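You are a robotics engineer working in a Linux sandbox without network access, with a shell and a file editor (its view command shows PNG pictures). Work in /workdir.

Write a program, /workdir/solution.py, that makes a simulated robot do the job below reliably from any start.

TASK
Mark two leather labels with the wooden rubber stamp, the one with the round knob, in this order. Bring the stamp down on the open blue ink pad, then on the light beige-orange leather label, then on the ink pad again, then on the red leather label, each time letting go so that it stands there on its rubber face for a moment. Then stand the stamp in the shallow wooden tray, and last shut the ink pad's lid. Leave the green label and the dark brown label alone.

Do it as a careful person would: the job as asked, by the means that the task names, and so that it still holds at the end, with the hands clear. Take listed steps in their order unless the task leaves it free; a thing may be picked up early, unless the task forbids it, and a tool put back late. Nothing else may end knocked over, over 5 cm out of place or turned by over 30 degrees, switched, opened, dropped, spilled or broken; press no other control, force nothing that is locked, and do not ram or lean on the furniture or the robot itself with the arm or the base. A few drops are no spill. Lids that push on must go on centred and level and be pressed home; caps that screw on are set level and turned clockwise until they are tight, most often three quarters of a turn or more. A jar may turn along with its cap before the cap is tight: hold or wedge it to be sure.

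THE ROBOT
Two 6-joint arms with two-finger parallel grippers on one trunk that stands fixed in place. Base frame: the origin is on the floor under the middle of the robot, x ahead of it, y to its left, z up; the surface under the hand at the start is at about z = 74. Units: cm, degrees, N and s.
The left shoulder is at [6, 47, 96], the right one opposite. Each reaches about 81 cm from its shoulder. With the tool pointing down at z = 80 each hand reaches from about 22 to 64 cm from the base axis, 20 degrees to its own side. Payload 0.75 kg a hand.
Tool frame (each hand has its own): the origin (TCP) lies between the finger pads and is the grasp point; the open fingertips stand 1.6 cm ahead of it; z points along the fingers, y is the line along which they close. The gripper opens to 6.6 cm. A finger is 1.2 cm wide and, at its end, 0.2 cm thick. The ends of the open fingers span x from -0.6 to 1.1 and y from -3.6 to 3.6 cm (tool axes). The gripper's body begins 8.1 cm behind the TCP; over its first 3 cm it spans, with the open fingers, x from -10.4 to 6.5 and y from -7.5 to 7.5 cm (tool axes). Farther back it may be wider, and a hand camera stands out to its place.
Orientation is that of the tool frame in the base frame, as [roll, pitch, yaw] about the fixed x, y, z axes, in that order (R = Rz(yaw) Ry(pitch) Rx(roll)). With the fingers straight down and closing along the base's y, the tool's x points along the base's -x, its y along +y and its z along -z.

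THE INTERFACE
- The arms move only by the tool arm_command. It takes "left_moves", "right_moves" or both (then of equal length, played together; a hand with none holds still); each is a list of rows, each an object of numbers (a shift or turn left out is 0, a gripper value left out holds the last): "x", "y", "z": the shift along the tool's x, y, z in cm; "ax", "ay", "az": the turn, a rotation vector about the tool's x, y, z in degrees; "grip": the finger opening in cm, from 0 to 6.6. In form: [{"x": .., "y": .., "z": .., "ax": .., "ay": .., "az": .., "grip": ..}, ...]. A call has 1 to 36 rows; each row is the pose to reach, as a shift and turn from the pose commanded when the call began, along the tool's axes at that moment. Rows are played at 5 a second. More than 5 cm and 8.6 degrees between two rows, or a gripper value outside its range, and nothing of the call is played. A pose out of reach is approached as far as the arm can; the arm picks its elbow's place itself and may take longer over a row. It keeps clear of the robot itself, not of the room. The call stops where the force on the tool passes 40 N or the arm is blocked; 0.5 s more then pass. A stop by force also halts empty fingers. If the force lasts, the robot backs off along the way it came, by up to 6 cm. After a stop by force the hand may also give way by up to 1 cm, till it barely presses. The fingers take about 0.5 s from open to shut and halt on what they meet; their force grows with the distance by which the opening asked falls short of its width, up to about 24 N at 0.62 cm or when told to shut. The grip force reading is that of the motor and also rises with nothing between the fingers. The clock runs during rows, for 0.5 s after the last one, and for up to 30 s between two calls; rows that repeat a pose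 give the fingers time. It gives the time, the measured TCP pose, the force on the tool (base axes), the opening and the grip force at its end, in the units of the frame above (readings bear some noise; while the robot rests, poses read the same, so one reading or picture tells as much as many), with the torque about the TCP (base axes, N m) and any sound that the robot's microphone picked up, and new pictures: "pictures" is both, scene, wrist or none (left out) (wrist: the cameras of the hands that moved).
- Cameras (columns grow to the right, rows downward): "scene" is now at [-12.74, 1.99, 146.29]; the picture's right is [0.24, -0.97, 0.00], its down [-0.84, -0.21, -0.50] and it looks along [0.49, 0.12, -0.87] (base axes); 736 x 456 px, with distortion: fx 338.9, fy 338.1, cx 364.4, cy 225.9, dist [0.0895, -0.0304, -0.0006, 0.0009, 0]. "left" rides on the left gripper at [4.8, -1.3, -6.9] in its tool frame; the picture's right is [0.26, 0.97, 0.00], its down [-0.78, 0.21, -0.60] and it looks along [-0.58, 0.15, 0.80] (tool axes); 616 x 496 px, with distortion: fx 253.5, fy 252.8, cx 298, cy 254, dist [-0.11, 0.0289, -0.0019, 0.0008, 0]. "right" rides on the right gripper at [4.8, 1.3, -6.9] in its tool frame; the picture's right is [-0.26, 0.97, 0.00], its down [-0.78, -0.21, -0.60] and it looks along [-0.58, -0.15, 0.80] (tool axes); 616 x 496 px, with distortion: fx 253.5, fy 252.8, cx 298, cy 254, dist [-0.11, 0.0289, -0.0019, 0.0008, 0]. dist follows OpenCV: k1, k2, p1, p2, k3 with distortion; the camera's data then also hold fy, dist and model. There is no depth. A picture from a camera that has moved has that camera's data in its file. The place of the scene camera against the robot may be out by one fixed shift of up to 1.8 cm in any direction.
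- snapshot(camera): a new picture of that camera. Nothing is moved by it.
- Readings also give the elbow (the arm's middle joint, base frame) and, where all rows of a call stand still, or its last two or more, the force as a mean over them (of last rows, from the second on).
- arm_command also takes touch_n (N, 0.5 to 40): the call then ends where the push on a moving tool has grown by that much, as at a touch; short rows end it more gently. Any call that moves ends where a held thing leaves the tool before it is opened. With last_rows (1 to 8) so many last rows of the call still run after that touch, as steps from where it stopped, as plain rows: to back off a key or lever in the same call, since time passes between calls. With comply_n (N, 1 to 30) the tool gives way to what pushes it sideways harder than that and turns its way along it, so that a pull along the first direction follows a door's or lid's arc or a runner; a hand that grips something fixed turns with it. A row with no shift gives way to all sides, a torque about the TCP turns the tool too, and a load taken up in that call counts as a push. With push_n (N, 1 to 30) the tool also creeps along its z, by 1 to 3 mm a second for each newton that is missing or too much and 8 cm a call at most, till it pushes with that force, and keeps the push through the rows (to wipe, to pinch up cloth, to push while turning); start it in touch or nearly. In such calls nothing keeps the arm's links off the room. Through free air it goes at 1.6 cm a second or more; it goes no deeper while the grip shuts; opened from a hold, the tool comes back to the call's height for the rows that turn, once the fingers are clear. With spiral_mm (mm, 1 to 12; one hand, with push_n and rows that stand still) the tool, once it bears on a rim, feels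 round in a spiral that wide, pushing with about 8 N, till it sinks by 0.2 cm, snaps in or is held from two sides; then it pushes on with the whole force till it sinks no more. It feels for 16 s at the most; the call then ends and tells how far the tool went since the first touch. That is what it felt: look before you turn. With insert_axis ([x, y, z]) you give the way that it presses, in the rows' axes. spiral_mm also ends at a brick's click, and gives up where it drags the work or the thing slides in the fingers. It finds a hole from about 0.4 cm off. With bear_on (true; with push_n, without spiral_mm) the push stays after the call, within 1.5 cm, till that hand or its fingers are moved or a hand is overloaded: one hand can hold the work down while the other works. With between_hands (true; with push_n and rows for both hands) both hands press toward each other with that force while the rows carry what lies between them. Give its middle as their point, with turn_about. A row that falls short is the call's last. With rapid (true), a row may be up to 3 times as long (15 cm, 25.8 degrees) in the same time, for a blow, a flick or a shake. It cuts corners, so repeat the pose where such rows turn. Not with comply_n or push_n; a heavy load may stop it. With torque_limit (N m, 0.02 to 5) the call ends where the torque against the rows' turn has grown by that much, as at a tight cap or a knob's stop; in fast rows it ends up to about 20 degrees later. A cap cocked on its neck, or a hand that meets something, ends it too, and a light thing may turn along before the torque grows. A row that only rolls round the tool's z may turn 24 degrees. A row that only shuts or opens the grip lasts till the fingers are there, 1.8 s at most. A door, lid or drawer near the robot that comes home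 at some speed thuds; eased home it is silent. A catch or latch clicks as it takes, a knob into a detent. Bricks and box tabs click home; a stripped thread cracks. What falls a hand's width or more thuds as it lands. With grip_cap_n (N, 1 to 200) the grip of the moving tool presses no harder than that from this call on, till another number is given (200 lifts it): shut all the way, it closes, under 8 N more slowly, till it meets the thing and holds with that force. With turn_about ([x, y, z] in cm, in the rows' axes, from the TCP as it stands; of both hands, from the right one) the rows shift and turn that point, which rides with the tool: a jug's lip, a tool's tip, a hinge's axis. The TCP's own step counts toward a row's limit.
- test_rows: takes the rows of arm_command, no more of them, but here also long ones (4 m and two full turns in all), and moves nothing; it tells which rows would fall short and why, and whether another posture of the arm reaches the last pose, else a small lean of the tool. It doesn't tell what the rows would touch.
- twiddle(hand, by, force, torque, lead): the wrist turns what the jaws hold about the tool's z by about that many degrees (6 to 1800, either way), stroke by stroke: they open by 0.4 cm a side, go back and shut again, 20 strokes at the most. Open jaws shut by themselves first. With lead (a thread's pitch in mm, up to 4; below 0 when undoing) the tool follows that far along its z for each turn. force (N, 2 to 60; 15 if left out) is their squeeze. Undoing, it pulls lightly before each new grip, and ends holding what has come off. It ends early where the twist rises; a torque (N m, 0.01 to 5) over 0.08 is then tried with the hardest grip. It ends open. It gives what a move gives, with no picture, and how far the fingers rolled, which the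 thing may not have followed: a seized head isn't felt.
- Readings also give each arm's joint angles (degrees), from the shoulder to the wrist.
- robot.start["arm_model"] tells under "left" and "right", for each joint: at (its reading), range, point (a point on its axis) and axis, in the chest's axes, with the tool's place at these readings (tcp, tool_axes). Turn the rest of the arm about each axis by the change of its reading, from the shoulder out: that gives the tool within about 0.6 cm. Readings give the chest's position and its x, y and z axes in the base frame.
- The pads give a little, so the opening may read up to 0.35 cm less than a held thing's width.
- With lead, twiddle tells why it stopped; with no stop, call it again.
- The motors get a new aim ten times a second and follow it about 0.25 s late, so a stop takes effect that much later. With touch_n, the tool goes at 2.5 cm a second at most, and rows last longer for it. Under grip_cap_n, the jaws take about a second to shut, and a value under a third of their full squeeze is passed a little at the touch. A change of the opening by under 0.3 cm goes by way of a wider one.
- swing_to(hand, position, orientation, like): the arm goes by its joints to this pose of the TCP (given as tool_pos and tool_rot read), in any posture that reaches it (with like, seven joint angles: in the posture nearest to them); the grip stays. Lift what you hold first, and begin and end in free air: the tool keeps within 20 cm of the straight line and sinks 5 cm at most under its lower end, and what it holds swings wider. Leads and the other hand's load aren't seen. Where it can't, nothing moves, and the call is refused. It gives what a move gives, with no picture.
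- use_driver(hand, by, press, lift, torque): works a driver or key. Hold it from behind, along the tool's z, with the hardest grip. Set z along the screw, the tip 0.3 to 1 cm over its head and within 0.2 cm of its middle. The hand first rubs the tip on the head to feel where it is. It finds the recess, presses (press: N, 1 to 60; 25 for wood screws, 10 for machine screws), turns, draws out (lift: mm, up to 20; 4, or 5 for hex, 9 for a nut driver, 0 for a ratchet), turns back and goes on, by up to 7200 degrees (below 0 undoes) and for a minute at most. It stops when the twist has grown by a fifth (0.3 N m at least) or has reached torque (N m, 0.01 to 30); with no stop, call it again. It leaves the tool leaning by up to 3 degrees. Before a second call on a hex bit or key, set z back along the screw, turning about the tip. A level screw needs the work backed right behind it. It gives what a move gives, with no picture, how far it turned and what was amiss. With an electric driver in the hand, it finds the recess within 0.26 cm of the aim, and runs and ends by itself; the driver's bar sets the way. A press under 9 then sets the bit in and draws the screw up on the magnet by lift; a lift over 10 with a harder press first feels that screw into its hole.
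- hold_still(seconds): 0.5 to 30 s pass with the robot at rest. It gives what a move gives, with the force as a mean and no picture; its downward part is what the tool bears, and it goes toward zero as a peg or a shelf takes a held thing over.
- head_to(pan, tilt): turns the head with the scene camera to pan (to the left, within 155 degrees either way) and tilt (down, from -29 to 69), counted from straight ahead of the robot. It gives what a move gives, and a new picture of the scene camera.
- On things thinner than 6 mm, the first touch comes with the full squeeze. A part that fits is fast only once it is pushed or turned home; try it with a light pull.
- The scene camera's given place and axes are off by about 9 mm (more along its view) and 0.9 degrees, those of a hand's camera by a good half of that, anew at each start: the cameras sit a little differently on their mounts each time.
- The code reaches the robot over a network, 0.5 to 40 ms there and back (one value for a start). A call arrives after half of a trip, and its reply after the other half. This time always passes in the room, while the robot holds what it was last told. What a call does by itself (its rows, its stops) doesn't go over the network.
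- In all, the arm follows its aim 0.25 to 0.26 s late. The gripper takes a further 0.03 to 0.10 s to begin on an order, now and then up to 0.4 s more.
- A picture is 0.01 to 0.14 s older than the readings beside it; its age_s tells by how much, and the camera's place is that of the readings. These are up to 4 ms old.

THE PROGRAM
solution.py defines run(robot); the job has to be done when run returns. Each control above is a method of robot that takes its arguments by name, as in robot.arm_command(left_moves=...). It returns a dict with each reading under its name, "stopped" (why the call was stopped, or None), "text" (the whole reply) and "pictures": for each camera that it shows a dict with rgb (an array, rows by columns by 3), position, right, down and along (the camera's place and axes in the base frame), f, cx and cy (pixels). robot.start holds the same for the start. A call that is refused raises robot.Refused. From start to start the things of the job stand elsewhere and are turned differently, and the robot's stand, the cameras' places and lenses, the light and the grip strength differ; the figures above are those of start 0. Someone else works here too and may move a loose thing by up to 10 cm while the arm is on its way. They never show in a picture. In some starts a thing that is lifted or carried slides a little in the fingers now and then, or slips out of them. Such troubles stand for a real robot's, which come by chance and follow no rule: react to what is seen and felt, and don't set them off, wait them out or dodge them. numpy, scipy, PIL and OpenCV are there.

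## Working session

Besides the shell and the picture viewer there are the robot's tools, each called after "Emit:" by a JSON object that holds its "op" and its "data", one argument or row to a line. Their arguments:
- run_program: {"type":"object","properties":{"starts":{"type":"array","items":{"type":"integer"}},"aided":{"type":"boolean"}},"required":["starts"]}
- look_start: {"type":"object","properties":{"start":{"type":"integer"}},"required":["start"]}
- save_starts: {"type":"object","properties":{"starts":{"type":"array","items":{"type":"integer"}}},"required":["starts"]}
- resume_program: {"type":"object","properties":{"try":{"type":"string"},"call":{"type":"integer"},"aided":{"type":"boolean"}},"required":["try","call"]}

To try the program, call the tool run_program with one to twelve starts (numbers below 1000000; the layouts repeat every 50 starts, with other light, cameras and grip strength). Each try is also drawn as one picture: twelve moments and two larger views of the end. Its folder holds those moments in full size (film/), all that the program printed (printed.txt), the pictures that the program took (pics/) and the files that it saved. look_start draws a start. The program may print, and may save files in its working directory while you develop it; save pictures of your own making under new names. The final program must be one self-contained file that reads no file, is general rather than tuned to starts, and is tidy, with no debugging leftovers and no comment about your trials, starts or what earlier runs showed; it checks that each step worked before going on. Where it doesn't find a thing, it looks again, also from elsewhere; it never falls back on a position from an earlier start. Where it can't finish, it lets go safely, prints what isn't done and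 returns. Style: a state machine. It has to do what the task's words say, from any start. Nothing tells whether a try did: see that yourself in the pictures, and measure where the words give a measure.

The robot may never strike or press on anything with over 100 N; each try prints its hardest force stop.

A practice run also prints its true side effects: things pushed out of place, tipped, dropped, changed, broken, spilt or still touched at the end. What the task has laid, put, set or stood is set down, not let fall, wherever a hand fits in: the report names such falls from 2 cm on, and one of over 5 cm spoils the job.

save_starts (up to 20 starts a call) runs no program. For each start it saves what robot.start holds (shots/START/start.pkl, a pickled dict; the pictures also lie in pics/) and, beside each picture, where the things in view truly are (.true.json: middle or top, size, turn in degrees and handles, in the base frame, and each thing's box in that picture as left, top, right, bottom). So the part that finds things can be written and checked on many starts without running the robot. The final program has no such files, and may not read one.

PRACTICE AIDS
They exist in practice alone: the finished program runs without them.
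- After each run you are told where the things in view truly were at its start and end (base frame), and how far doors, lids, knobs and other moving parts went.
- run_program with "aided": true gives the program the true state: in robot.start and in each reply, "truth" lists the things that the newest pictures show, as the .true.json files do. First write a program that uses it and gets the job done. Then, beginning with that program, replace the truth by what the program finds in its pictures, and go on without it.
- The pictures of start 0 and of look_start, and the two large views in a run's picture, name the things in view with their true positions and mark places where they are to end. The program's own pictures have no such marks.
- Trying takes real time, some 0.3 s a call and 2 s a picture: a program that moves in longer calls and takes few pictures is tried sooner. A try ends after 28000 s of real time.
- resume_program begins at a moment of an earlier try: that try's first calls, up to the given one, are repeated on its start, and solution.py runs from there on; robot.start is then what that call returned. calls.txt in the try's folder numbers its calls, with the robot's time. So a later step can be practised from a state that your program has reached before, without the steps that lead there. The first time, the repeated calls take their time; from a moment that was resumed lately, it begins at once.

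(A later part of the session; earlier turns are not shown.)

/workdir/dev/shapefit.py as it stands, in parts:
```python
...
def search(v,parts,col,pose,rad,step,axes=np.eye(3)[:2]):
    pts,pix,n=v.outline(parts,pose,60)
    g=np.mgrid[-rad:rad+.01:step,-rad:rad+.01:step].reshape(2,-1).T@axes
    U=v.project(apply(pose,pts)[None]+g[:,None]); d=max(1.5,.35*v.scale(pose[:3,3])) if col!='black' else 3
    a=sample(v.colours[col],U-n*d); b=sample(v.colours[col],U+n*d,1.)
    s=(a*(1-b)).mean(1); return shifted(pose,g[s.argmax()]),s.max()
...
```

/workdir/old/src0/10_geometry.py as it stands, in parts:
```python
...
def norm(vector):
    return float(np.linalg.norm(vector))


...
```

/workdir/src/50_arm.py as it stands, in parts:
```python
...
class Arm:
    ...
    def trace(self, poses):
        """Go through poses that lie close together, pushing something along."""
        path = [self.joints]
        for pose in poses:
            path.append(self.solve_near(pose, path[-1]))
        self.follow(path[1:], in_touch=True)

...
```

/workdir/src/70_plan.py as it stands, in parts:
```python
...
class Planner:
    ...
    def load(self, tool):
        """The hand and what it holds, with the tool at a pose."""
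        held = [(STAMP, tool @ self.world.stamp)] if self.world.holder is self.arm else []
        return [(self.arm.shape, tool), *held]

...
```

Emit:
{"op": "run_program", "data": {
  "starts": [600034,600026,600016,600005,600009,600021,600030],
  "aided": true
}}

```text
start 600034: the program ran to its end; ended at 276 s after 196 calls; force stops 0; side effects: leather label tipped; leather label was pushed out of place; picture: runs/030_start600034/film.png
truly, at the start (base frame, cm): rubber stamp middle [34.3, -5.0, 77.9], turned -112.0 degrees; ink pad middle [39.4, 8.8, 74.6], turned -43.0 degrees; leather label middle [46.4, 18.6, 74.2], turned 18.0 degrees; leather label middle [59.4, -12.2, 74.2], turned -15.0 degrees; label tray top [29.8, 28.0, 74.5], turned -63.0 degrees; ink pad lid middle [43.3, 13.0, 78.7], turned to 115.0 degrees (shut 0.0, open 115.0); leather label middle [47.0, 35.8, 74.2], turned -90.0 degrees; label tray middle [29.8, 28.0, 74.7], turned -63.0 degrees; row counter plus key middle [55.6, 26.1, 76.0], slid to -0.0 (shut 0.0, open 0.2); row counter clear key middle [55.6, 23.1, 76.0], slid to -0.0 (shut 0.0, open 0.2); row counter middle [57.5, 24.8, 74.9], turned -90.0 degrees; pale yarn ball middle [59.0, 42.8, 78.0], turned -90.0 degrees; leather label middle [31.0, 5.8, 74.2], turned -90.0 degrees; pale yarn ball middle [68.4, 40.0, 78.0], turned -90.0 degrees; mottled yarn ball middle [61.3, 51.6, 78.3], turned -90.0 degrees; mobile phone middle [59.5, 12.3, 74.4], turned -73.0 degrees
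truly, at the end (base frame, cm): rubber stamp middle [28.4, 27.5, 78.4], turned 103.0 degrees; ink pad middle [39.4, 8.8, 74.6], turned -43.0 degrees; leather label middle [54.8, -3.4, 74.2], turned -176.0 degrees; leather label middle [59.4, -12.2, 74.2], turned -15.0 degrees; label tray top [29.7, 28.0, 74.5], turned -63.0 degrees; ink pad lid middle [39.3, 8.6, 75.5], turned to -0.0 degrees (shut 0.0, open 115.0); leather label middle [47.0, 35.8, 74.2], turned -90.0 degrees; label tray middle [29.7, 28.0, 74.7], turned -63.0 degrees; stitch chart middle [38.4, 63.2, 74.0], its own corners [[30.5, 70.5, 74.0], [30.6, 55.9, 74.0], [46.4, 56.0, 74.0], [46.3, 70.6, 74.0]], 100% lying open; pale yarn ball middle [59.0, 42.8, 78.0], turned -90.0 degrees; bead bowl middle [58.0, -39.0, 76.6], turned -90.0 degrees; yarn scale tare button middle [53.8, -61.4, 75.9], slid to -0.0 (shut 0.0, open 0.2); mottled yarn ball middle [61.3, 51.6, 78.3], turned -90.0 degrees; crochet hook middle [39.5, 72.7, 75.4], turned -8.0 degrees; yarn ball middle [39.5, 77.0, 78.8], turned -90.0 degrees; row counter plus key middle [55.6, 26.1, 76.0], slid to -0.0 (shut 0.0, open 0.2)
truly, parts that move: ink pad lid turns from 0 (shut) to 115 (open) degrees: 115 at the start, -0 to 115 on the way, -0 at the end; row counter plus key slides from 0 (shut) to 2 (open) mm: -0 at the start, -0 to -0 on the way, -0 at the end; row counter clear key slides from 0 (shut) to 2 (open) mm: -0 at the start, -0 to -0 on the way, -0 at the end; yarn scale tare button slides from 0 (shut) to 2 (open) mm: -0 at the start, -0 to -0 on the way, -0 at the end; press ram slides from 0 (shut) to 50 (open) mm: -0 at the start, -0 to -0 on the way, -0 at the end
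FAULT plan tip 2
The stamp stood on the pad.
The stamp stood on the beige label.
FAULT drop from 12.5 at [43.12 19.8 ]
CARRY: the held thing left the tool
The stamp stood on the pad.
The stamp stood on the red label.
The stamp stood in the tray.
The ink pad's lid is shut.
The job is done.
looks 55 calls 196 real 354

start 600026: the program ran to its end; ended at 243 s after 188 calls; force stops 0; side effects: none; picture: runs/030_start600026/film.png
truly, at the start (base frame, cm): rubber stamp middle [30.5, -4.5, 77.9], turned 174.0 degrees; ink pad middle [40.0, 0.7, 74.6], turned 72.0 degrees; leather label middle [41.5, 25.1, 74.2], turned 158.0 degrees; leather label middle [39.0, -22.4, 74.2], turned 136.0 degrees; label tray top [29.6, 21.9, 74.5], turned -30.0 degrees; ink pad lid middle [34.6, 2.4, 78.7], turned to 115.0 degrees (shut 0.0, open 115.0); label tray middle [29.6, 21.9, 74.7], turned -30.0 degrees; row counter clear key middle [51.3, 20.3, 76.0], slid to -0.0 (shut 0.0, open 0.2); row counter plus key middle [51.3, 23.3, 76.0], slid to -0.0 (shut 0.0, open 0.2); leather label middle [42.7, 33.0, 74.2], turned -90.0 degrees; row counter middle [53.2, 22.0, 74.9], turned -90.0 degrees; leather label middle [26.7, 3.0, 74.2], turned -90.0 degrees; mobile phone middle [55.2, 9.5, 74.4], turned -73.0 degrees; care card middle [52.2, -5.0, 74.0], turned -103.0 degrees; crochet hook middle [70.2, 22.0, 82.4], turned 136.0 degrees; crochet hook middle [70.7, 25.5, 82.5], turned 9.0 degrees
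truly, at the end (base frame, cm): rubber stamp middle [29.4, 21.5, 78.4], turned -10.0 degrees; ink pad middle [40.0, 0.8, 74.6], turned 72.0 degrees; leather label middle [41.5, 25.1, 74.2], turned 158.0 degrees; leather label middle [38.8, -22.4, 74.2], turned 136.0 degrees; label tray top [29.6, 21.9, 74.5], turned -30.0 degrees; ink pad lid middle [40.2, 0.7, 75.5], turned to -0.0 degrees (shut 0.0, open 115.0); leather label middle [42.7, 33.0, 74.2], turned -90.0 degrees; stitch chart middle [38.5, 63.2, 74.0], its own corners [[30.5, 70.5, 74.0], [30.6, 55.9, 74.0], [46.4, 56.0, 74.0], [46.3, 70.6, 74.0]], 100% lying open; pale yarn ball middle [59.0, 42.8, 78.0], turned -90.0 degrees; label tray middle [29.6, 21.9, 74.7], turned -30.0 degrees; bead bowl middle [58.0, -39.0, 76.6], turned -90.0 degrees; yarn scale tare button middle [53.8, -61.4, 75.9], slid to -0.0 (shut 0.0, open 0.2); mottled yarn ball middle [61.4, 51.6, 78.3], turned -90.0 degrees; crochet hook middle [39.5, 72.7, 75.4], turned -8.0 degrees; row counter plus key middle [51.3, 23.3, 76.0], slid to -0.0 (shut 0.0, open 0.2); yarn ball middle [39.5, 77.0, 78.8], turned -90.0 degrees
truly, parts that move: ink pad lid turns from 0 (shut) to 115 (open) degrees: 115 at the start, -0 to 115 on the way, -0 at the end; row counter clear key slides from 0 (shut) to 2 (open) mm: -0 at the start, -0 to -0 on the way, -0 at the end; row counter plus key slides from 0 (shut) to 2 (open) mm: -0 at the start, -0 to -0 on the way, -0 at the end; yarn scale tare button slides from 0 (shut) to 2 (open) mm: -0 at the start, -0 to -0 on the way, -0 at the end
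FAULT plan tip 1
The stamp stood on the pad.
FAULT drop from 6.9 at [41.68  0.04]
CARRY: the held thing left the tool
The stamp stood on the beige label.
The stamp stood on the pad.
The stamp stood on the red label.
The stamp stood in the tray.
The ink pad's lid is shut.
The job is done.
looks 51 calls 188 real 307

start 600016: the program ran to its end; ended at 403 s after 317 calls; force stops 0; side effects: none; picture: runs/030_start600016/film.png
truly, at the start (base frame, cm): rubber stamp middle [40.9, 3.9, 77.9], turned -56.0 degrees; ink pad middle [37.8, 16.2, 74.6], turned -174.0 degrees; leather label middle [38.0, 23.0, 74.2], turned 136.0 degrees; leather label middle [43.1, -18.4, 74.2], turned -146.0 degrees; label tray top [30.3, 34.8, 74.5], turned 172.0 degrees; ink pad lid middle [38.4, 10.5, 78.7], turned to 115.0 degrees (shut 0.0, open 115.0); leather label middle [40.9, 38.0, 74.2], turned -90.0 degrees; label tray middle [30.3, 34.8, 74.7], turned 172.0 degrees; row counter plus key middle [49.5, 28.3, 76.0], slid to -0.0 (shut 0.0, open 0.2); leather label middle [24.9, 8.0, 74.2], turned -90.0 degrees; row counter clear key middle [49.5, 25.3, 76.0], slid to -0.0 (shut 0.0, open 0.2); care card middle [50.4, 0.0, 74.0], turned -103.0 degrees; row counter middle [51.4, 27.0, 74.9], turned -90.0 degrees; pale yarn ball middle [59.0, 47.8, 78.0], turned -90.0 degrees; crochet hook middle [68.9, 30.5, 82.5], turned 9.0 degrees; crochet hook middle [68.4, 27.0, 82.4], turned 136.0 degrees
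truly, at the end (base frame, cm): rubber stamp middle [30.3, 33.8, 78.4], turned 12.0 degrees; ink pad middle [37.8, 16.2, 74.6], turned -174.0 degrees; leather label middle [38.0, 23.0, 74.2], turned 136.0 degrees; leather label middle [43.3, -18.3, 74.2], turned -146.0 degrees; label tray top [30.3, 34.8, 74.5], turned 172.0 degrees; ink pad lid middle [37.8, 16.4, 75.5], turned to -0.0 degrees (shut 0.0, open 115.0); label tray middle [30.3, 34.8, 74.7], turned 172.0 degrees; leather label middle [40.9, 38.0, 74.2], turned -90.0 degrees; row counter plus key middle [49.5, 28.3, 76.0], slid to -0.0 (shut 0.0, open 0.2); yarn scale tare button middle [53.8, -56.4, 75.9], slid to -0.0 (shut 0.0, open 0.2); pale yarn ball middle [59.0, 47.8, 78.0], turned -90.0 degrees; stitch chart middle [38.5, 68.2, 74.0], its own corners [[30.5, 75.5, 74.0], [30.6, 60.9, 74.0], [46.4, 61.0, 74.0], [46.3, 75.6, 74.0]], 100% lying open; row counter clear key middle [49.5, 25.3, 76.0], slid to -0.0 (shut 0.0, open 0.2); row counter middle [51.4, 27.0, 74.9], turned -90.0 degrees; bead bowl middle [58.0, -34.0, 76.6], turned -90.0 degrees; mottled yarn ball middle [61.4, 56.6, 78.3], turned -90.0 degrees
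truly, parts that move: ink pad lid turns from 0 (shut) to 115 (open) degrees: 115 at the start, -0 to 115 on the way, -0 at the end; row counter plus key slides from 0 (shut) to 2 (open) mm: -0 at the start, -0 to -0 on the way, -0 at the end; row counter clear key slides from 0 (shut) to 2 (open) mm: -0 at the start, -0 to -0 on the way, -0 at the end; yarn scale tare button slides from 0 (shut) to 2 (open) mm: -0 at the start, -0 to -0 on the way, -0 at the end
FAULT plan drop 3
The stamp stood on the pad.
LET_STAND: the stamp does not stand on the beige label
The stamp stood on the pad.
The stamp stood on the beige label.
The stamp stood on the pad.
FAULT drop from 3.7 at [ 37.25 -12.46]
CARRY: the held thing left the tool
The stamp stood on the pad.
The stamp stood on the red label.
The stamp stood in the tray.
The ink pad's lid is shut.
The job is done.
looks 91 calls 317 real 549

start 600005: the program ran to its end; ended at 85 s after 58 calls; force stops 0; side effects: none; picture: runs/030_start600005/film.png
truly, at the start (base frame, cm): rubber stamp middle [25.7, -8.5, 77.9], turned -172.0 degrees; ink pad middle [33.0, -0.1, 74.6], turned -162.0 degrees; leather label middle [40.5, 21.0, 74.2], turned 79.0 degrees; leather label middle [39.0, -24.6, 74.2], turned -137.0 degrees; label tray top [29.7, 23.2, 74.5], turned 5.0 degrees; ink pad lid middle [34.8, -5.5, 78.7], turned to 115.0 degrees (shut 0.0, open 115.0); row counter plus key middle [49.0, 18.3, 76.0], slid to -0.0 (shut 0.0, open 0.2); row counter clear key middle [49.0, 15.3, 76.0], slid to -0.0 (shut 0.0, open 0.2); label tray middle [29.7, 23.2, 74.7], turned 5.0 degrees; leather label middle [40.4, 28.0, 74.2], turned -90.0 degrees; row counter middle [50.9, 17.0, 74.9],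 turned -90.0 degrees; care card middle [49.9, -10.0, 74.0], turned -103.0 degrees; mobile phone middle [52.9, 4.5, 74.4], turned -73.0 degrees; leather label middle [24.4, -2.0, 74.2], turned -90.0 degrees; crochet hook middle [67.9, 17.0, 82.4], turned 136.0 degrees; crochet hook middle [68.4, 20.5, 82.5], turned 9.0 degrees
truly, at the end (base frame, cm): rubber stamp middle [42.7, 11.8, 77.9], turned -121.0 degrees; ink pad middle [33.0, -0.1, 74.6], turned -162.0 degrees; leather label middle [40.5, 21.0, 74.2], turned 79.0 degrees; leather label middle [39.0, -24.6, 74.2], turned -137.0 degrees; label tray top [29.7, 23.2, 74.5], turned 5.0 degrees; ink pad lid middle [34.8, -5.5, 78.7], turned to 115.0 degrees (shut 0.0, open 115.0); stitch chart middle [38.5, 58.2, 74.0], its own corners [[30.5, 65.5, 74.0], [30.6, 50.9, 74.0], [46.4, 51.0, 74.0], [46.3, 65.6, 74.0]], 100% lying open; leather label middle [40.4, 28.0, 74.2], turned -90.0 degrees; crochet hook middle [39.5, 67.7, 75.4], turned -8.0 degrees; pale yarn ball middle [59.0, 37.8, 78.0], turned -90.0 degrees; label tray middle [29.7, 23.2, 74.7], turned 5.0 degrees; yarn ball middle [39.5, 72.0, 78.8], turned -90.0 degrees; mottled yarn ball middle [61.4, 46.6, 78.3], turned -90.0 degrees; bead bowl middle [58.0, -44.0, 76.6], turned -90.0 degrees; stoneware plate middle [39.7, 72.1, 75.3], turned -90.0 degrees; yarn scale tare button middle [53.8, -66.4, 75.9], slid to -0.0 (shut 0.0, open 0.2)
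truly, parts that move: ink pad lid turns from 0 (shut) to 115 (open) degrees: 115 at the start, 115 to 115 on the way, 115 at the end; row counter plus key slides from 0 (shut) to 2 (open) mm: -0 at the start, -0 to -0 on the way, -0 at the end; row counter clear key slides from 0 (shut) to 2 (open) mm: -0 at the start, -0 to -0 on the way, -0 at the end; yarn scale tare button slides from 0 (shut) to 2 (open) mm: -0 at the start, -0 to -0 on the way, -0 at the end
FAULT plan giveup 1
The stamp stood on the pad.
FAULT giveup
Not done: standing the stamp on the beige label, standing the stamp on the pad, standing the stamp on the red label, standing the stamp in the tray, seeing the ink pad's lid shut
looks 17 calls 58 real 120

start 600009: the program ran to its end; ended at 237 s after 174 calls; force stops 0; side effects: none; picture: runs/030_start600009/film.png
truly, at the start (base frame, cm): rubber stamp middle [46.7, -15.4, 77.9], turned -26.0 degrees; ink pad middle [46.4, 4.4, 74.6], turned -108.0 degrees; leather label middle [44.6, 22.9, 74.2], turned -142.0 degrees; leather label middle [44.1, -21.3, 74.2], turned -9.0 degrees; label tray top [34.0, 14.8, 74.5], turned 92.0 degrees; ink pad lid middle [51.8, 2.6, 78.7], turned to 115.0 degrees (shut 0.0, open 115.0); leather label middle [36.0, 1.9, 74.2], turned -90.0 degrees; label tray middle [34.0, 14.8, 74.7], turned 92.0 degrees; leather label middle [52.0, 31.9, 74.2], turned -90.0 degrees; row counter plus key middle [60.6, 22.2, 76.0], slid to -0.0 (shut 0.0, open 0.2); row counter clear key middle [60.6, 19.2, 76.0], slid to -0.0 (shut 0.0, open 0.2); care card middle [61.5, -6.1, 74.0], turned -103.0 degrees; row counter middle [62.5, 20.9, 74.9], turned -90.0 degrees; pale yarn ball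 middle [64.0, 37.8, 78.0], turned -90.0 degrees; granny square middle [65.0, -28.0, 74.3], its own corners [[57.1, -25.0, 74.3], [62.0, -35.9, 74.3], [72.9, -31.1, 74.3], [68.0, -20.1, 74.3]], 100% lying open; mobile phone middle [64.5, 8.4, 74.4], turned -73.0 degrees
truly, at the end (base frame, cm): rubber stamp middle [34.1, 14.9, 78.4], turned -83.0 degrees; ink pad middle [46.4, 4.4, 74.6], turned -108.0 degrees; leather label middle [44.6, 22.9, 74.2], turned -142.0 degrees; leather label middle [44.2, -21.2, 74.2], turned -9.0 degrees; label tray top [34.0, 14.8, 74.5], turned 92.0 degrees; ink pad lid middle [46.2, 4.5, 75.5], turned to -0.0 degrees (shut 0.0, open 115.0); stitch chart middle [43.5, 58.2, 74.0], its own corners [[35.5, 65.5, 74.0], [35.6, 50.9, 74.0], [51.4, 51.0, 74.0], [51.3, 65.6, 74.0]], 100% lying open; leather label middle [52.0, 31.9, 74.2], turned -90.0 degrees; crochet hook middle [44.5, 67.7, 75.4], turned -8.0 degrees; yarn ball middle [44.5, 71.9, 78.8], turned -90.0 degrees; pale yarn ball middle [64.0, 37.8, 78.0], turned -90.0 degrees; stoneware plate middle [44.7, 72.1, 75.3], turned -90.0 degrees; bead bowl middle [63.0, -44.0, 76.6], turned -90.0 degrees; label tray middle [34.0, 14.8, 74.7], turned 92.0 degrees; mottled yarn ball middle [66.4, 46.6, 78.3], turned -90.0 degrees; yarn scale tare button middle [58.8, -66.4, 75.9], slid to -0.0 (shut 0.0, open 0.2)
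truly, parts that move: ink pad lid turns from 0 (shut) to 115 (open) degrees: 115 at the start, -0 to 115 on the way, -0 at the end; row counter plus key slides from 0 (shut) to 2 (open) mm: -0 at the start, -0 to -0 on the way, -0 at the end; row counter clear key slides from 0 (shut) to 2 (open) mm: -0 at the start, -0 to -0 on the way, -0 at the end; yarn scale tare button slides from 0 (shut) to 2 (open) mm: -0 at the start, -0 to -0 on the way, -0 at the end
FAULT plan drop 0
FAULT drop from 3.6 at [44.8  -7.55]
CARRY: the held thing left the tool
The stamp stood on the pad.
The stamp stood on the beige label.
The stamp stood on the pad.
The stamp stood on the red label.
The stamp stood in the tray.
The ink pad's lid is shut.
The job is done.
looks 51 calls 174 real 299

start 600021: the program ran to its end; ended at 242 s after 187 calls; force stops 0; side effects: none; picture: runs/030_start600021/film.png
truly, at the start (base frame, cm): rubber stamp middle [30.7, -5.0, 77.9], turned -121.0 degrees; ink pad middle [34.4, 9.6, 74.6], turned -3.0 degrees; leather label middle [40.4, 29.2, 74.2], turned -65.0 degrees; leather label middle [48.7, -10.3, 74.2], turned 9.0 degrees; label tray top [28.5, 26.3, 74.5], turned -30.0 degrees; ink pad lid middle [34.7, 15.3, 78.7], turned to 115.0 degrees (shut 0.0, open 115.0); leather label middle [42.0, 37.3, 74.2], turned -90.0 degrees; leather label middle [26.0, 7.3, 74.2], turned -90.0 degrees; pale yarn ball middle [54.0, 42.8, 78.0], turned -90.0 degrees; row counter plus key middle [50.6, 27.6, 76.0], slid to -0.0 (shut 0.0, open 0.2); label tray middle [28.5, 26.3, 74.7], turned -30.0 degrees; row counter middle [52.5, 26.3, 74.9], turned -90.0 degrees; mottled yarn ball middle [56.3, 51.6, 78.3], turned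 -90.0 degrees; care card middle [51.5, -0.7, 74.0], turned -103.0 degrees; pale yarn ball middle [63.4, 40.0, 78.0], turned -90.0 degrees; crochet hook middle [70.0, 29.8, 82.5], turned 6.0 degrees
truly, at the end (base frame, cm): rubber stamp middle [28.6, 26.4, 78.4], turned 153.0 degrees; ink pad middle [34.4, 9.6, 74.6], turned -3.0 degrees; leather label middle [40.4, 29.2, 74.2], turned -65.0 degrees; leather label middle [48.7, -10.3, 74.2], turned 9.0 degrees; label tray top [28.5, 26.3, 74.5], turned -30.0 degrees; ink pad lid middle [34.4, 9.4, 75.5], turned to -0.0 degrees (shut 0.0, open 115.0); leather label middle [42.0, 37.3, 74.2], turned -90.0 degrees; pale yarn ball middle [54.0, 42.8, 78.0], turned -90.0 degrees; stitch chart middle [33.4, 63.2, 74.0], its own corners [[25.5, 70.5, 74.0], [25.6, 55.9, 74.0], [41.4, 56.0, 74.0], [41.3, 70.6, 74.0]], 100% lying open; mottled yarn ball middle [56.3, 51.6, 78.3], turned -90.0 degrees; label tray middle [28.5, 26.3, 74.7], turned -30.0 degrees; bead bowl middle [53.0, -39.0, 76.6], turned -90.0 degrees; yarn scale tare button middle [48.8, -61.4, 75.9], slid to -0.0 (shut 0.0, open 0.2); row counter plus key middle [50.6, 27.6, 76.0], slid to -0.0 (shut 0.0, open 0.2); row counter clear key middle [50.6, 24.6, 76.0], slid to -0.0 (shut 0.0, open 0.2); crochet hook middle [34.5, 72.7, 75.4], turned -8.0 degrees
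truly, parts that move: ink pad lid turns from 0 (shut) to 115 (open) degrees: 115 at the start, -0 to 115 on the way, -0 at the end; row counter plus key slides from 0 (shut) to 2 (open) mm: -0 at the start, -0 to -0 on the way, -0 at the end; yarn scale tare button slides from 0 (shut) to 2 (open) mm: -0 at the start, -0 to -0 on the way, -0 at the end; row counter clear key slides from 0 (shut) to 2 (open) mm: -0 at the start, -0 to -0 on the way, -0 at the end; winder zero key slides from 0 (shut) to 2 (open) mm: -0 at the start, -0 to -0 on the way, -0 at the end; press ram slides from 0 (shut) to 50 (open) mm: -0 at the start, -0 to -0 on the way, -0 at the end
FAULT plan aside 2
The stamp stood on the pad.
The stamp stood on the beige label.
FAULT aside
The stamp stood on the pad.
The stamp stood on the red label.
The stamp stood in the tray.
The ink pad's lid is shut.
The job is done.
looks 53 calls 187 real 310

start 600030: the program ran to its end; ended at 268 s after 218 calls; force stops 0; side effects: none; picture: runs/030_start600030/film.png
truly, at the start (base frame, cm): rubber stamp middle [27.0, 5.8, 77.9], turned 90.0 degrees; ink pad middle [39.5, 11.7, 74.6], turned 162.0 degrees; leather label middle [36.1, 21.1, 74.2], turned -56.0 degrees; leather label middle [47.3, -7.0, 74.2], turned -120.0 degrees; label tray top [32.3, 31.1, 74.5], turned 3.0 degrees; ink pad lid middle [37.8, 6.3, 78.7], turned to 115.0 degrees (shut 0.0, open 115.0); leather label middle [47.0, 42.5, 74.2], turned -90.0 degrees; row counter plus key middle [55.6, 32.8, 76.0], slid to -0.0 (shut 0.0, open 0.2); row counter clear key middle [55.6, 29.8, 76.0], slid to -0.0 (shut 0.0, open 0.2); label tray middle [32.3, 31.1, 74.7], turned 3.0 degrees; pale yarn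 ball middle [59.0, 47.8, 78.0], turned -90.0 degrees; row counter middle [57.5, 31.5, 74.9], turned -90.0 degrees; leather label middle [31.0, 12.5, 74.2], turned -90.0 degrees; care card middle [56.5, 4.5, 74.0], turned -103.0 degrees; pale yarn ball middle [68.4, 45.0, 78.0], turned -90.0 degrees; mottled yarn ball middle [61.3, 56.6, 78.3], turned -90.0 degrees
truly, at the end (base frame, cm): rubber stamp middle [32.3, 31.1, 78.4], turned 57.0 degrees; ink pad middle [39.5, 11.7, 74.6], turned 163.0 degrees; leather label middle [36.1, 21.1, 74.2], turned -56.0 degrees; leather label middle [47.3, -7.0, 74.2], turned -120.0 degrees; label tray top [32.3, 31.1, 74.5], turned 3.0 degrees; ink pad lid middle [39.6, 11.9, 75.5], turned to -0.0 degrees (shut 0.0, open 115.0); label tray middle [32.3, 31.1, 74.7], turned 3.0 degrees; leather label middle [47.0, 42.5, 74.2], turned -90.0 degrees; yarn scale tare button middle [53.8, -56.4, 75.9], slid to -0.0 (shut 0.0, open 0.2); stitch chart middle [38.4, 68.2, 74.0], its own corners [[30.5, 75.5, 74.0], [30.6, 60.9, 74.0], [46.4, 61.0, 74.0], [46.3, 75.6, 74.0]], 100% lying open; pale yarn ball middle [59.0, 47.8, 78.0], turned -90.0 degrees; row counter plus key middle [55.6, 32.8, 76.0], slid to -0.0 (shut 0.0, open 0.2); bead bowl middle [58.0, -34.0, 76.6], turned -90.0 degrees; row counter clear key middle [55.6, 29.8, 76.0], slid to -0.0 (shut 0.0, open 0.2); mottled yarn ball middle [61.3, 56.6, 78.3], turned -90.0 degrees; row counter middle [57.5, 31.5, 74.9], turned -90.0 degrees
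truly, parts that move: ink pad lid turns from 0 (shut) to 115 (open) degrees: 115 at the start, -0 to 115 on the way, -0 at the end; row counter plus key slides from 0 (shut) to 2 (open) mm: -0 at the start, -0 to -0 on the way, -0 at the end; row counter clear key slides from 0 (shut) to 2 (open) mm: -0 at the start, -0 to -0 on the way, -0 at the end; yarn scale tare button slides from 0 (shut) to 2 (open) mm: -0 at the start, -0 to -0 on the way, -0 at the end
FAULT plan tip 1
The stamp stood on the pad.
FAULT drop from 6.5 at [41.22 15.67]
CARRY: the held thing left the tool
The stamp stood on the pad.
The stamp stood on the beige label.
The stamp stood on the pad.
The stamp stood on the red label.
The stamp stood in the tray.
The ink pad's lid is shut.
The job is done.
looks 60 calls 218 real 358
```

```bash
cd /workdir && python sm.py 30; grep -v "^    move" runs/030_start600016/trace.txt | sed 's/ err \[[^]]*\]//' | sed -n '18,135p' | cut -c1-190
```

```text
600005 | p 0.2/0.2 y-0  thuds 0
600009 | p 0.2/0.1 y-5, b 0.1/0.1 y0, p 0.1/0.1 y0, r 0.2/0.2 y0, t 0.1/0.1 y5  
600016 | p 0.4/0.4 y-0, b! 1.1/1.1 y0, p 0.1/0.1 y-0, b 1.1/1.1 y0, p 0.1/0.1 y0, p 0.2/0.2 y-4, r 0.5/0.0 y-1, t 1.0/1.0 y20 | HO 
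600021 | p 0.2/0.1 y-0, b 0.3/0.4 y0, p 0.2/0.1 y-0, r 0.1/0.1 y0, t 0.1/0.1 y3  
600026 | p 0.2/0.2 y-5, b 0.3/0.2 y-0, p 0.2/0.2 y-0, r 0.3/0.4 y0, t 0.4/0.4 y21  
600030 | p 0.5/0.5 y-1, p 0.1/0.1 y16, b 0.5/0.4 y-0, p 0.3/0.2 y-0, r 0.1/0.1 y-0, t 0.1/0.0 y55  
600034 | p 0.1/0.0 y1, b 0.1/0.1 y-0, p 0.2/0.2 y-70, r 0.3/0.3 y-0, t 1.3/1.4 y-14 | HO thuds 2
  look 9 c24 left pa7/96 be10/100 ro5/89 st6/97 ro5/89 knob [-0.1  -0.01 -0.15] lean 0.4 z 76.54 | true [37.7, 16.4, 80.6] tilt 1 d [ 0.48  0.21 -0.16]
    lower dz [ 0.   -0.27 -0.39 -0.42 -0.38] Fz [4.6, 5.4, 7.6, 14.2, 1.5] end [ 0.    0.15 -0.16]
  look 10 c33 left pa5/98 be10/100 ro4/70 pa5/98 st6/100 ro4/68 knob [-0.03  0.05 -0.26] lean 0.4 z 75.23 | true [37.7, 16.5, 79.2] tilt 0 d [ 0.39  0.31 -0.07]
  on pad True [ 0.02 -0.32  1.23] yaw 0 lean 0.4 | TRUE [-0.1  0.3] foot 75.3 yaw 0.0 tilt 0
LET_STAND step 0 c33 t39.9 left q [-46.  37.  95.   8.  39. -33.] w 2.64
  look 11 c37 left pa8/94 br9/97 be10/100 ro5/77 st10/99 ro5/77 knob [0.36 0.07 6.55] lean 0.2 z 75.15 | true [37.7, 16.6, 79.2] tilt 0 d [ 0.37  0.22 -0.15]
  on pad True [ 0.08 -0.37  1.15] yaw -0 lean 0.2 | TRUE [-0.1  0.4] foot 75.3 yaw 0.0 tilt 0
SURVEY step 1 c37 t45.0 left q [-46.  28.  94.   7.  49. -32.] w 5.04
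APPROACH step 1 c37 t45.0 left q [-46.  28.  94.   7.  49. -32.] w 5.04
  on pad True [ 0.08 -0.37  1.15] yaw -0 lean 0.2 | TRUE [-0.1  0.4] foot 75.3 yaw 0.0 tilt 0
  look 12 c39 left pa8/96 tr3/100 br10/98 be10/100 ro4/59 tr3/100 st10/98 ro4/59 knob [-0.09 -0.02  6.29] lean 0.1 z 75.33 | true [37.7, 16.6, 79.2] tilt 0 d [0.39 0.18 0.03]
GRASP step 1 c39 t46.9 left q [-43.  34.  82.   0.  63. -29.] w 5.04
  look 13 c41 left pa6/91 br6/100 be10/100 st9/99 br6/100 knob [-0.02 -0.05  0.01] lean 0.2 z 75.18 | true [37.7, 16.6, 79.2] tilt 0 d [ 0.45  0.2  -0.12]
  look 14 c45 left pa7/95 br10/97 be10/100 st5/100 knob [-0.15  0.04 -0.19] lean 1.2 z 78.60 | true [37.7, 16.8, 82.6] tilt 1 d [0.56 0.23 0.  ]
CARRY step 1 c45 t53.0 left q [-43.  37.  85.  -0.  58. -30.] w 2.69
  look 15 c47 left pa5/91 gr10/98 be10/100 ro10/95 pa5/92 st7/100 knob [-0.14  0.06 -0.2 ] lean 0.4 z 78.32 | true [38.1, 17.9, 82.3] tilt 1 d [ 0.54  0.25 -0.08]
SET_DOWN step 1 c47 t55.4 left q [-42.  36.  87.   2.  56.  21.] w 2.69
  look 16 c50 left pa3/93 gr3/98 ro7/86 pa3/93 st6/100 gr3/98 S:be1/0 knob [-0.18  0.09 -0.18] lean 0.5 z 75.68 | true [38.0, 23.7, 79.6] tilt 1 d [ 0.57  0.1  -0.02]
    lower dz [ 0.   -0.29 -0.31 -0.27] Fz [5.4, 9.2, 15.4, 0.2] end [-0.29  0.21 -0.05]
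  look 17 c57 left pa3/93 ro7/89 pa3/93 st7/100 knob [-0.17  0.05 -0.21] lean 0.8 z 74.32 | true [37.6, 23.9, 78.3] tilt 0 d [0.53 0.15 0.02]
  on beige label True [-0.89  0.36  0.32] yaw -0 lean 0.8 | TRUE [-0.4  0.9] foot 74.3 yaw 0.0 tilt 0
LET_STAND step 1 c57 t63.0 left q [-36.  36.  98.   2.  47.  27.] w 2.69
  look 18 c61 left pa6/95 re4/93 gr8/100 br4/100 ro7/90 st9/100 re4/93 br4/100 S:be0/0 knob [ 0.15 -0.2   6.73] lean 0.3 z 74.16 | true [37.5, 24.0, 78.2] tilt 0 d [ 0.52  0.18 -0.14]
  look 19 c62 scene pa9/99 tr10/84 re10/100 gr10/100 br10/100 be4/100 ro5/41 be4/100 ro5/39 | true [37.5, 24.0, 78.2] tilt 0 d [ 0.52  0.18 -0.14]
  on beige label False [-1.06  0.32  0.16] yaw 0 lean 0.3 | TRUE [-0.5  1. ] foot 74.3 yaw 0.0 tilt 0
  SETBACK the stamp does not stand on the beige label
RECOVER step 1 c62 t69.1 left q [-36.  28.  94.   2.  58.  27.] w 4.99
  look 20 c64 left pa6/95 re4/93 gr9/100 br4/100 ro8/92 st9/100 re4/93 br4/100 knob [ 0.23 -0.22  6.82] lean 0.3 z 74.16 | true [37.5, 24.0, 78.2] tilt 0 d [ 0.59  0.17 -0.14]
SURVEY step 1 c64 t72.3 left q [-36.  28.  94.   1.  58.  27.] w 4.99
APPROACH step 1 c64 t72.3 left q [-36.  28.  94.   1.  58.  27.] w 4.99
  on pad False [-0.55 -7.77  0.16] yaw -50 lean 0.3 | TRUE [-0.5  1. ] foot 74.3 yaw 0.0 tilt 0
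  look 21 c66 left pa6/95 re5/93 gr8/100 br5/100 ro7/89 st10/100 re5/93 br5/100 knob [-0.    0.06  6.42] lean 0.3 z 74.19 | true [37.5, 24.0, 78.2] tilt 0 d [ 0.6   0.2  -0.11]
GRASP step 0 c66 t74.0 left q [-35.  28.  95.  -0.  57.  29.] w 4.99
  look 22 c68 left pa4/97 ro6/84 pa4/97 st10/100 ro6/83 knob [-0.1   0.05 -0.04] lean 0.4 z 74.27 | true [37.5, 24.0, 78.2] tilt 0 d [ 0.63  0.18 -0.03]
  look 23 c72 left pa3/90 gr10/100 br4/100 ro7/83 pa3/91 st6/99 br4/100 ro7/83 knob [-0.17  0.07 -0.24] lean 0.7 z 77.84 | true [37.5, 23.9, 81.8] tilt 1 d [ 0.63  0.17 -0.06]
CARRY step 0 c72 t80.7 left q [-35.  31.  97.  -0.  52.  29.] w 2.67
  look 24 c74 left pa7/92 br10/98 be10/100 st5/100 knob [-0.09 -0.02 -0.26] lean 0.7 z 79.19 | true [37.7, 16.2, 83.1] tilt 1 d [ 0.63  0.23 -0.01]
SET_DOWN step 0 c74 t84.0 left q [-43.  38.  82.  -0.  61. -30.] w 2.67
  look 25 c77 left pa6/93 br7/100 be10/100 st5/100 knob [-0.1  -0.03 -0.24] lean 0.1 z 76.45 | true [37.8, 16.3, 80.4] tilt 0 d [ 0.57  0.17 -0.05]
    lower dz [ 0.   -0.1  -0.21 -0.25 -0.23] Fz [3.3, 5.4, 6.3, 10.6, 1.0] end [ 0.06 -0.06 -0.05]
  look 26 c84 left pa5/92 br5/100 be10/100 pa5/92 st6/100 br5/100 knob [-0.11  0.02 -0.24] lean 0.3 z 75.24 | true [37.8, 16.2, 79.2] tilt 0 d [ 0.56  0.25 -0.06]
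  on pad True [-0.04 -0.06  1.24] yaw -0 lean 0.3 | TRUE [0. 0.] foot 75.3 yaw 0.0 tilt 0
LET_STAND step 0 c84 t91.3 left q [-43.  42.  85.  -0.  54. -30.] w 2.67
  look 27 c88 left pa8/95 tr3/100 br10/98 be10/100 ro4/52 tr3/100 st10/97 ro4/52 knob [-0.03  0.    6.06] lean 0.2 z 75.28 | true [37.8, 16.3, 79.2] tilt 0 d [ 0.56  0.16 -0.02]
  on pad True [ 0.01 -0.09  1.28] yaw -0 lean 0.2 | TRUE [0.  0.1] foot 75.3 yaw 0.0 tilt 0
SURVEY step 1 c88 t97.5 left q [-43.  35.  81.  -0.  63. -30.] w 4.99
APPROACH step 1 c88 t97.5 left q [-43.  35.  81.  -0.  63. -30.] w 4.99
  on pad True [ 0.01 -0.09  1.28] yaw -0 lean 0.2 | TRUE [0.  0.1] foot 75.3 yaw 0.0 tilt 0
  look 28 c90 left pa8/95 tr3/100 br10/98 be10/100 ro4/59 tr3/100 st10/97 ro4/59 knob [-0.02  0.05  6.48] lean 0.2 z 75.30 | true [37.8, 16.3, 79.2] tilt 0 d [ 0.56  0.18 -0.  ]
GRASP step 1 c90 t99.3 left q [-43.  35.  81.   0.  64. -30.] w 4.99
  look 29 c92 left pa6/93 br5/100 be10/100 st9/100 br5/100 knob [-0.04 -0.    0.21] lean 0.1 z 75.21 | true [37.8, 16.3, 79.2] tilt 0 d [ 0.6   0.16 -0.09]
  look 30 c96 left pa7/90 br10/97 be10/100 st6/100 knob [-0.15 -0.03  0.18] lean 0.5 z 78.53 | true [37.8, 16.3, 82.5] tilt 0 d [ 0.65  0.18 -0.07]
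CARRY step 1 c96 t105.9 left q [-43.  38.  83.   0.  59. -30.] w 2.79
  look 31 c98 left pa5/93 gr10/98 be10/100 ro10/88 pa5/94 st7/98 knob [-0.13  0.03  0.1 ] lean 0.3 z 78.46 | true [38.1, 17.7, 82.4] tilt 0 d [ 0.61  0.23 -0.04]
SET_DOWN step 1 c98 t108.8 left q [-42.  36.  86.   0.  57.  22.] w 2.79
  look 32 c101 left pa3/96 gr4/96 ro7/90 pa3/96 st7/100 gr4/96 S:be0/0 knob [-0.17  0.04  0.17] lean 0.3 z 75.45 | true [37.9, 23.7, 79.4] tilt 1 d [ 0.67  0.2  -0.05]
    lower dz [ 0.   -0.32 -0.33 -0.32] Fz [5.7, 6.2, 14.7, 0.5] end [-0.16  0.24 -0.07]
  look 33 c108 left pa3/91 ro7/88 pa3/91 st8/100 ro7/86 knob [-0.16  0.02  0.17] lean 0.5 z 74.27 | true [37.7, 23.9, 78.3] tilt 0 d [ 0.65  0.17 -0.03]
  on beige label True [-0.79  0.51  0.27] yaw -0 lean 0.5 | TRUE [-0.3  0.9] foot 74.3 yaw 0.0 tilt 0
LET_STAND step 1 c108 t117.0 left q [-36.  35.  98.   1.  47.  28.] w 2.79
  look 34 c112 left pa6/95 re5/94 gr8/100 br5/100 ro7/91 pa6/95 st10/98 re5/94 br5/100 S:be1/0 knob [ 0.01 -0.13  7.03] lean 0.4 z 74.10 | true [37.6, 24.0, 78.2] tilt 0 d [ 0.63  0.19 -0.2 
  look 35 c113 scene pa9/99 tr10/85 re10/100 gr10/100 br10/100 be4/100 ro6/38 be4/100 ro6/39 | true [37.6, 24.0, 78.2] tilt 0 d [ 0.63  0.19 -0.2 ]
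  on beige label True [-0.95  0.47  0.1 ] yaw 0 lean 0.4 | TRUE [-0.4  1. ] foot 74.3 yaw 0.0 tilt 0
SURVEY step 2 c113 t122.8 left q [-36.  28.  94.   1.  58.  28.] w 4.99
APPROACH step 2 c113 t122.8 left q [-36.  28.  94.   1.  58.  28.] w 4.99
  look 36 c115 left pa6/95 re5/92 gr8/100 br5/100 ro7/93 st10/99 re5/92 br5/100 knob [-0.08  0.02  6.46] lean 0.3 z 74.15 | true [37.6, 24.0, 78.2] tilt 0 d [ 0.64  0.2  -0.15]
GRASP step 2 c115 t125.6 left q [-35.  28.  95.   0.  57.  29.] w 4.99
  look 37 c117 left pa5/85 ro6/84 pa5/85 st10/100 ro6/84 knob [-0.02 -0.02 -0.23] lean 0.5 z 74.30 | true [37.6, 24.0, 78.2] tilt 0 d [ 0.71  0.2  -0.  ]
  look 38 c121 left pa3/91 gr10/100 br4/100 ro7/86 pa3/91 st6/100 br4/100 ro7/86 knob [-0.14  0.07 -0.35] lean 1.2 z 77.72 | true [37.7, 24.1, 81.7] tilt 0 d [ 0.71  0.23 -0.08]
CARRY step 2 c121 t132.2 left q [-35.  32.  96.  -0.  53.  29.] w 2.65
  look 39 c123 left pa7/94 br10/98 be10/100 st5/100 knob [-0.13 -0.01 -0.37] lean 0.9 z 78.98 | true [37.7, 16.5, 82.9] tilt 1 d [ 0.69  0.14 -0.03]
SET_DOWN step 2 c123 t135.3 left q [-43.  38.  83.   0.  60. -30.] w 2.65
  look 40 c126 left pa6/94 br7/100 be10/100 st5/100 knob [-0.13 -0.04 -0.34] lean 0.5 z 76.49 | true [37.8, 16.3, 80.5] tilt 1 d [ 0.67  0.12 -0.11]
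    lower dz [ 0.   -0.09 -0.34 -0.4  -0.43 -0.41] Fz [4.9, 5.3, 7.2, 10.6, 16.1, 4.2] end [ 0.16 -0.05 -0.13]
  look 41 c134 left pa5/91 br4/100 be10/100 pa5/91 st5/100 br4/100 knob [-0.07 -0.02 -0.4 ] lean 0.3 z 75.23 | true [37.9, 16.2, 79.2] tilt 0 d [ 0.6   0.24 -0.07]
  on pad True [-0.12 -0.04  1.23] yaw 0 lean 0.3 | TRUE [0.1 0. ] foot 75.3 yaw 1.0 tilt 0
LET_STAND step 2 c134 t143.1 left q [-43.  41.  86.   0.  52. -31.] w 2.65
  look 42 c138 left pa8/97 tr3/100 br10/98 be10/100 ro4/61 tr3/100 st10/98 ro4/61 knob [ 0.01 -0.02  6.1 ] lean 0.2 z 75.28 | true [37.8, 16.3, 79.2] tilt 0 d [ 0.64  0.17 -0.02]
  on pad True [-0.05 -0.1   1.28] yaw 0 lean 0.2 | TRUE [0.  0.1] foot 75.3 yaw 1.0 tilt 0
SURVEY step 3 c138 t148.9 left q [-43.  35.  83.   0.  62. -31.] w 5.05
APPROACH step 3 c138 t148.9 left q [-43.  35.  83.   0.  62. -31.] w 5.05
  on pad True [-0.05 -0.1   1.28] yaw 0 lean 0.2 | TRUE [0.  0.1] foot 75.3 yaw 1.0 tilt 0
  look 43 c141 left pa7/93 gr3/100 be7/100 st9/100 gr3/100 knob [ 0.84 -0.08  6.28] lean 0.3 z 75.23 | true [37.8, 16.3, 79.2] tilt 0 d [ 0.69  0.12 -0.07]
GRASP step 3 c141 t156.6 left q [-31.  61.  45. -23. 104. 142.] w 5.05
  look 44 c143 left pa4/93 be6/100 pa4/93 st7/99 be6/100 knob [-0.02 -0.07  0.07] lean 0.2 z 75.25 | true [37.8, 16.3, 79.2] tilt 0 d [ 0.76  0.1  -0.05]
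  look 45 c147 left pa5/88 gr5/100 pa5/88 st7/98 gr4/100 knob [-0.    0.04  0.02] lean 0.9 z 78.48 | true [37.7, 16.3, 82.5] tilt 1 d [ 0.75  0.1  -0.13]
HAND_OVER step 3 c147 t162.9 left q [-33.  58.  56. -23.  96. 143.] w 2.75
  look 46 c150 left re10/100 st7/97 knob [-0.03  0.07  0.1 ] lean 0.8 z 76.69 | true [31.4, -7.9, 80.7] tilt 1 d [ 0.85  0.17 -0.11]
  look 47 c152 right pa3/0 tr4/72 re5/100 gr10/100 pa3/0 tr4/73 st7/95 re5/100 knob [-3.35 -1.07  5.71] lean 0.5 z 76.47 | true [31.3, -7.9, 80.4] tilt 1 d [ 0.91  0.33 -0.03]
  look 48 c156 right gr10/98 st7/78 knob [-4.56  0.63 -0.75] lean 1.4 z 76.35 | true [31.3, -7.8, 80.3] tilt 1 d [ 0.33  0.75 -0.06]
  look 49 c158 right gr10/98 pa3/60 st7/81 knob [-4.62 -0.06 -0.76] lean 1.4 z 76.31 | true [31.3, -7.8, 80.3] tilt 1 d [ 0.32  0.76 -0.09]
  look 50 c166 right tr5/86 gr10/98 tr5/86 st9/84 knob [-4.73 -0.04 -0.8 ] lean 2.2 z 76.37 | true [31.2, -7.7, 80.3] tilt 2 d [ 0.38  0.76 -0.04]
CARRY step 3 c166 t191.8 right q [ 55.  39. 120. -12. -27.   7.] w 2.88
  FAULT drop from 3.7 at [ 37.25 -12.46]
  SETBACK the held thing left the tool
RECOVER step 3 c169 t196.1 right q [ 45.  34. 124.  13. -28.  -7.] w 0.01
  look 51 c175 right pa10/98 tr6/100 re8/100 br5/70 ro3/98 tr6/100 st10/0 S:st10/99 br6/68 ro3/95 knob [ 1.2   3.69 14.9 ] lean 0.2 z 73.81 | true [37.1, -13.5, 77.9] tilt 0 d [ 1.1   0.58 -
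SURVEY step 3 c175 t203.9 right q [ 48.   4. 139.  30. -16. -22.] w 5.01
APPROACH step 3 c175 t203.9 right q [ 48.   4. 139.  30. -16. -22.] w 5.01
  on pad False [ 3.78 29.38 -0.19] yaw 32 lean 0.2
  look 52 c179 left re5/100 st10/98 re5/99 knob [ 0.59 -0.32  6.32] lean 0.2 z 73.85 | true [37.1, -13.5, 77.9] tilt 0 d [ 1.08  0.21 -0.15]
GRASP step 2 c179 t215.3 left q [-60.  56.  58.  -7.  29.  10.] w 5.04
  look 53 c182 left re6/93 st10/100 knob [ 0.12 -0.08 -0.13] lean 0.2 z 73.90 | true [37.1, -13.5, 77.9] tilt 0 d [ 1.12  0.34 -0.1 ]
  look 54 c186 left re4/96 st8/99 re3/100 knob [ 0.13  0.03 -0.11] lean 1.1 z 76.42 | true [37.2, -13.2, 80.4] tilt 1 d [ 1.12  0.32 -0.08]
CARRY step 2 c186 t221.7 left q [-61.  66.  44.  -6.  34.  10.] w 2.7
  look 55 c189 left pa6/98 gr10/95 pa6/96 st7/90 knob [ 0.19  0.06 -0.18] lean 0.9 z 79.91 | true [34.9, 19.5, 83.8] tilt 1 d [0.53 0.41 0.01]
SET_DOWN step 2 c189 t227.9 left q [-26.  28. 108. -53.  49. 117.] w 2.68
  look 56 c193 left pa4/94 gr10/100 pa4/94 st7/92 knob [ 0.22  0.03 -0.25] lean 0.5 z 76.38 | true [37.8, 16.1, 80.2] tilt 1 d [0.59 0.48 0.08]
    lower dz [ 0.   -0.21 -0.2  -0.21 -0.21] Fz [4.5, 7.8, 9.7, 11.7, 4.7] end [-0.08 -0.08  0.08]
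  look 57 c200 left pa4/95 gr10/99 pa4/95 st7/93 knob [ 0.3   0.01 -0.32] lean 2.2 z 75.37 | true [37.6, 16.0, 79.2] tilt 1 d [0.59 0.61 0.06]
  on pad True [0.16 0.09 1.37] yaw -4 lean 2.2 | TRUE [-0.2 -0.2] foot 75.3 yaw -4.0 tilt 1
LET_STAND step 2 c200 t236.3 left q [-29.  40.  98. -55.  46. 116.] w 2.68
  look 58 c204 left pa6/93 re10/84 gr10/100 st9/93 knob [ 1.63 -0.41  6.42] lean 0.6 z 75.36 | true [37.6, 16.1, 79.2] tilt 0 d [0.61 0.42 0.06]
  on pad True [0.16 0.02 1.36] yaw -4 lean 0.6 | TRUE [-0.2 -0.1] foot 75.3 yaw -4.0 tilt 0
SURVEY step 3 c204 t241.8 left q [-24.  31.  98. -49.  53. 110.] w 5.01
APPROACH step 3 c204 t241.8 left q [-24.  31.  98. -49.  53. 110.] w 5.01
  on pad True [0.16 0.02 1.36] yaw -4 lean 0.6 | TRUE [-0.2 -0.1] foot 75.3 yaw -4.0 tilt 0
  look 59 c206 left pa6/89 tr4/86 gr4/98 be6/99 pa6/89 tr4/88 st9/99 gr4/100 knob [ 0.96 -0.09  5.83] lean 0.1 z 75.26 | true [37.6, 16.1, 79.2] tilt 0 d [ 0.79  0.23 -0.04]
```

```bash
cd /workdir && cat > dev/t_radial.py <<'E'
import sys,glob,pickle,re,numpy as np
R=[]
for d in sorted(sum((glob.glob('/workdir/runs/'+a) for a in sys.argv[1:]),[])):
    T=open(d+'/trace.txt').read().split('\n'); G=pickle.load(open(d+'/log.pkl','rb')); C=G['calls']; L=G['looks']
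    for i,x in enumerate(T):
        if x.startswith('LET_STAND'):
            c=int(re.search(r' c(\d+)',x)[1]); side=x.split()[5]; P=lambda k:np.array(C[k][2][side+'_tool_pos'])
            low=next(y for y in T[i::-1] if 'lower dz' in y); end=np.array(re.search(r'end \[(.*?)\]',low)[1].split(),float); n=len(re.search(r'dz \[(.*?)\]',low)[1].split())
            r=(P(c)-[6,47 if side=='left' else -47,96])[:2]; rr=np.linalg.norm(r); r/=rr; B=np.array([r,[-r[1],r[0]]])
            k=next(k for k,l in enumerate(L) if l['call']==c); st=re.match(r'  on (.*?) (True|False)',T[i-1])[1]
            rel=lambda l:(l['poses']['stamp']-l['poses'][st])[:2,3]
            R.append([rr,*B@(end+P(c-1-n)-P(c-2))[:2],*B@(end+P(c-3)-P(c-2))[:2],*B@end[:2],*B@rel(L[k]),*B@rel(L[k+1]),'label' in st and 'start600016' not in d])
R=np.array(R); np.set_printoptions(suppress=True,precision=2,linewidth=200)
print('r | start rad,tan | deepest | eased | stamp before | stamp after'); print(R.mean(0)); print(R.std(0)); S=R[R[:,-1]>0]; print(len(S),S.mean(0),S.std(0),sep='\n'); print(S[S[:,0].argsort()])
E
python dev/t_radial.py '028*' '030*'
```

```text
r | start rad,tan | deepest | eased | stamp before | stamp after
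[49.23  0.    0.    0.1   0.   -0.01 -0.   -0.04 -0.01 -0.08 -0.01  0.34]
[11.07  0.1   0.08  0.15  0.09  0.16  0.11  0.28  0.26  0.29  0.27  0.47]
22
[50.22 -0.04  0.    0.06  0.01 -0.04  0.02 -0.01  0.02 -0.06  0.03  1.  ]
[9.   0.08 0.07 0.14 0.08 0.15 0.09 0.19 0.11 0.21 0.12 0.  ]
[[38.65  0.02  0.    0.03  0.03 -0.14  0.06 -0.18  0.02 -0.26 -0.03  1.  ]
 [39.3  -0.09  0.01 -0.13 -0.05 -0.24 -0.04 -0.33 -0.07 -0.45 -0.1   1.  ]
 [40.8  -0.08  0.1  -0.08  0.07 -0.23  0.12 -0.26  0.12 -0.32  0.09  1.  ]
 [40.81 -0.16 -0.02 -0.09 -0.01 -0.2  -0.01 -0.26 -0.03 -0.34 -0.02  1.  ]
 [42.14 -0.01  0.05  0.34  0.08  0.3   0.22  0.27  0.24  0.15  0.27  1.  ]
 [44.17  0.07  0.01  0.42 -0.09  0.28 -0.06  0.36 -0.03  0.34 -0.03  1.  ]
 [44.57 -0.05  0.13 -0.01  0.25 -0.15  0.25 -0.16  0.24 -0.33  0.22  1.  ]
 [45.75 -0.01  0.01  0.01  0.03 -0.14  0.02 -0.08 -0.   -0.11  0.02  1.  ]
 [46.04 -0.03 -0.11  0.27 -0.09  0.17 -0.07  0.15 -0.11  0.14 -0.17  1.  ]
 [46.52  0.1   0.04  0.16  0.    0.01  0.06  0.1   0.02  0.06 -0.02  1.  ]
 [46.53  0.03 -0.06  0.08 -0.01 -0.07  0.03  0.36  0.33  0.32  0.35  1.  ]
 [49.14  0.02  0.02 -0.08  0.01 -0.12 -0.01 -0.07 -0.02 -0.12  0.02  1.  ]
 [49.28 -0.03 -0.1  -0.06 -0.11 -0.12 -0.12 -0.08 -0.12 -0.14 -0.08  1.  ]
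 [49.6  -0.19 -0.1  -0.15 -0.06 -0.23 -0.07 -0.26 -0.05 -0.22 -0.1   1.  ]
 [49.64  0.03  0.01  0.14 -0.    0.02 -0.02  0.07 -0.01  0.04  0.06  1.  ]
 [50.58  0.03  0.01  0.11  0.04 -0.02  0.04 -0.04  0.03 -0.01  0.07  1.  ]
 [56.1  -0.19  0.08  0.06 -0.04 -0.   -0.05  0.03 -0.03 -0.03 -0.05  1.  ]
 [63.34 -0.16  0.09 -0.01  0.11 -0.11  0.05 -0.14  0.04 -0.26  0.06  1.  ]
 [63.83 -0.07 -0.02  0.02  0.01 -0.06 -0.01  0.    0.04  0.02  0.05  1.  ]
 [63.88 -0.1   0.06  0.02 -0.01  0.   -0.01  0.03 -0.05 -0.   -0.03  1.  ]
 [66.28 -0.02 -0.18  0.2  -0.13  0.17 -0.1   0.19 -0.11  0.12  0.04  1.  ]
 [67.98  0.03  0.04  0.13  0.05  0.06  0.06  0.06  0.02  0.12  0.06  1.  ]]
```

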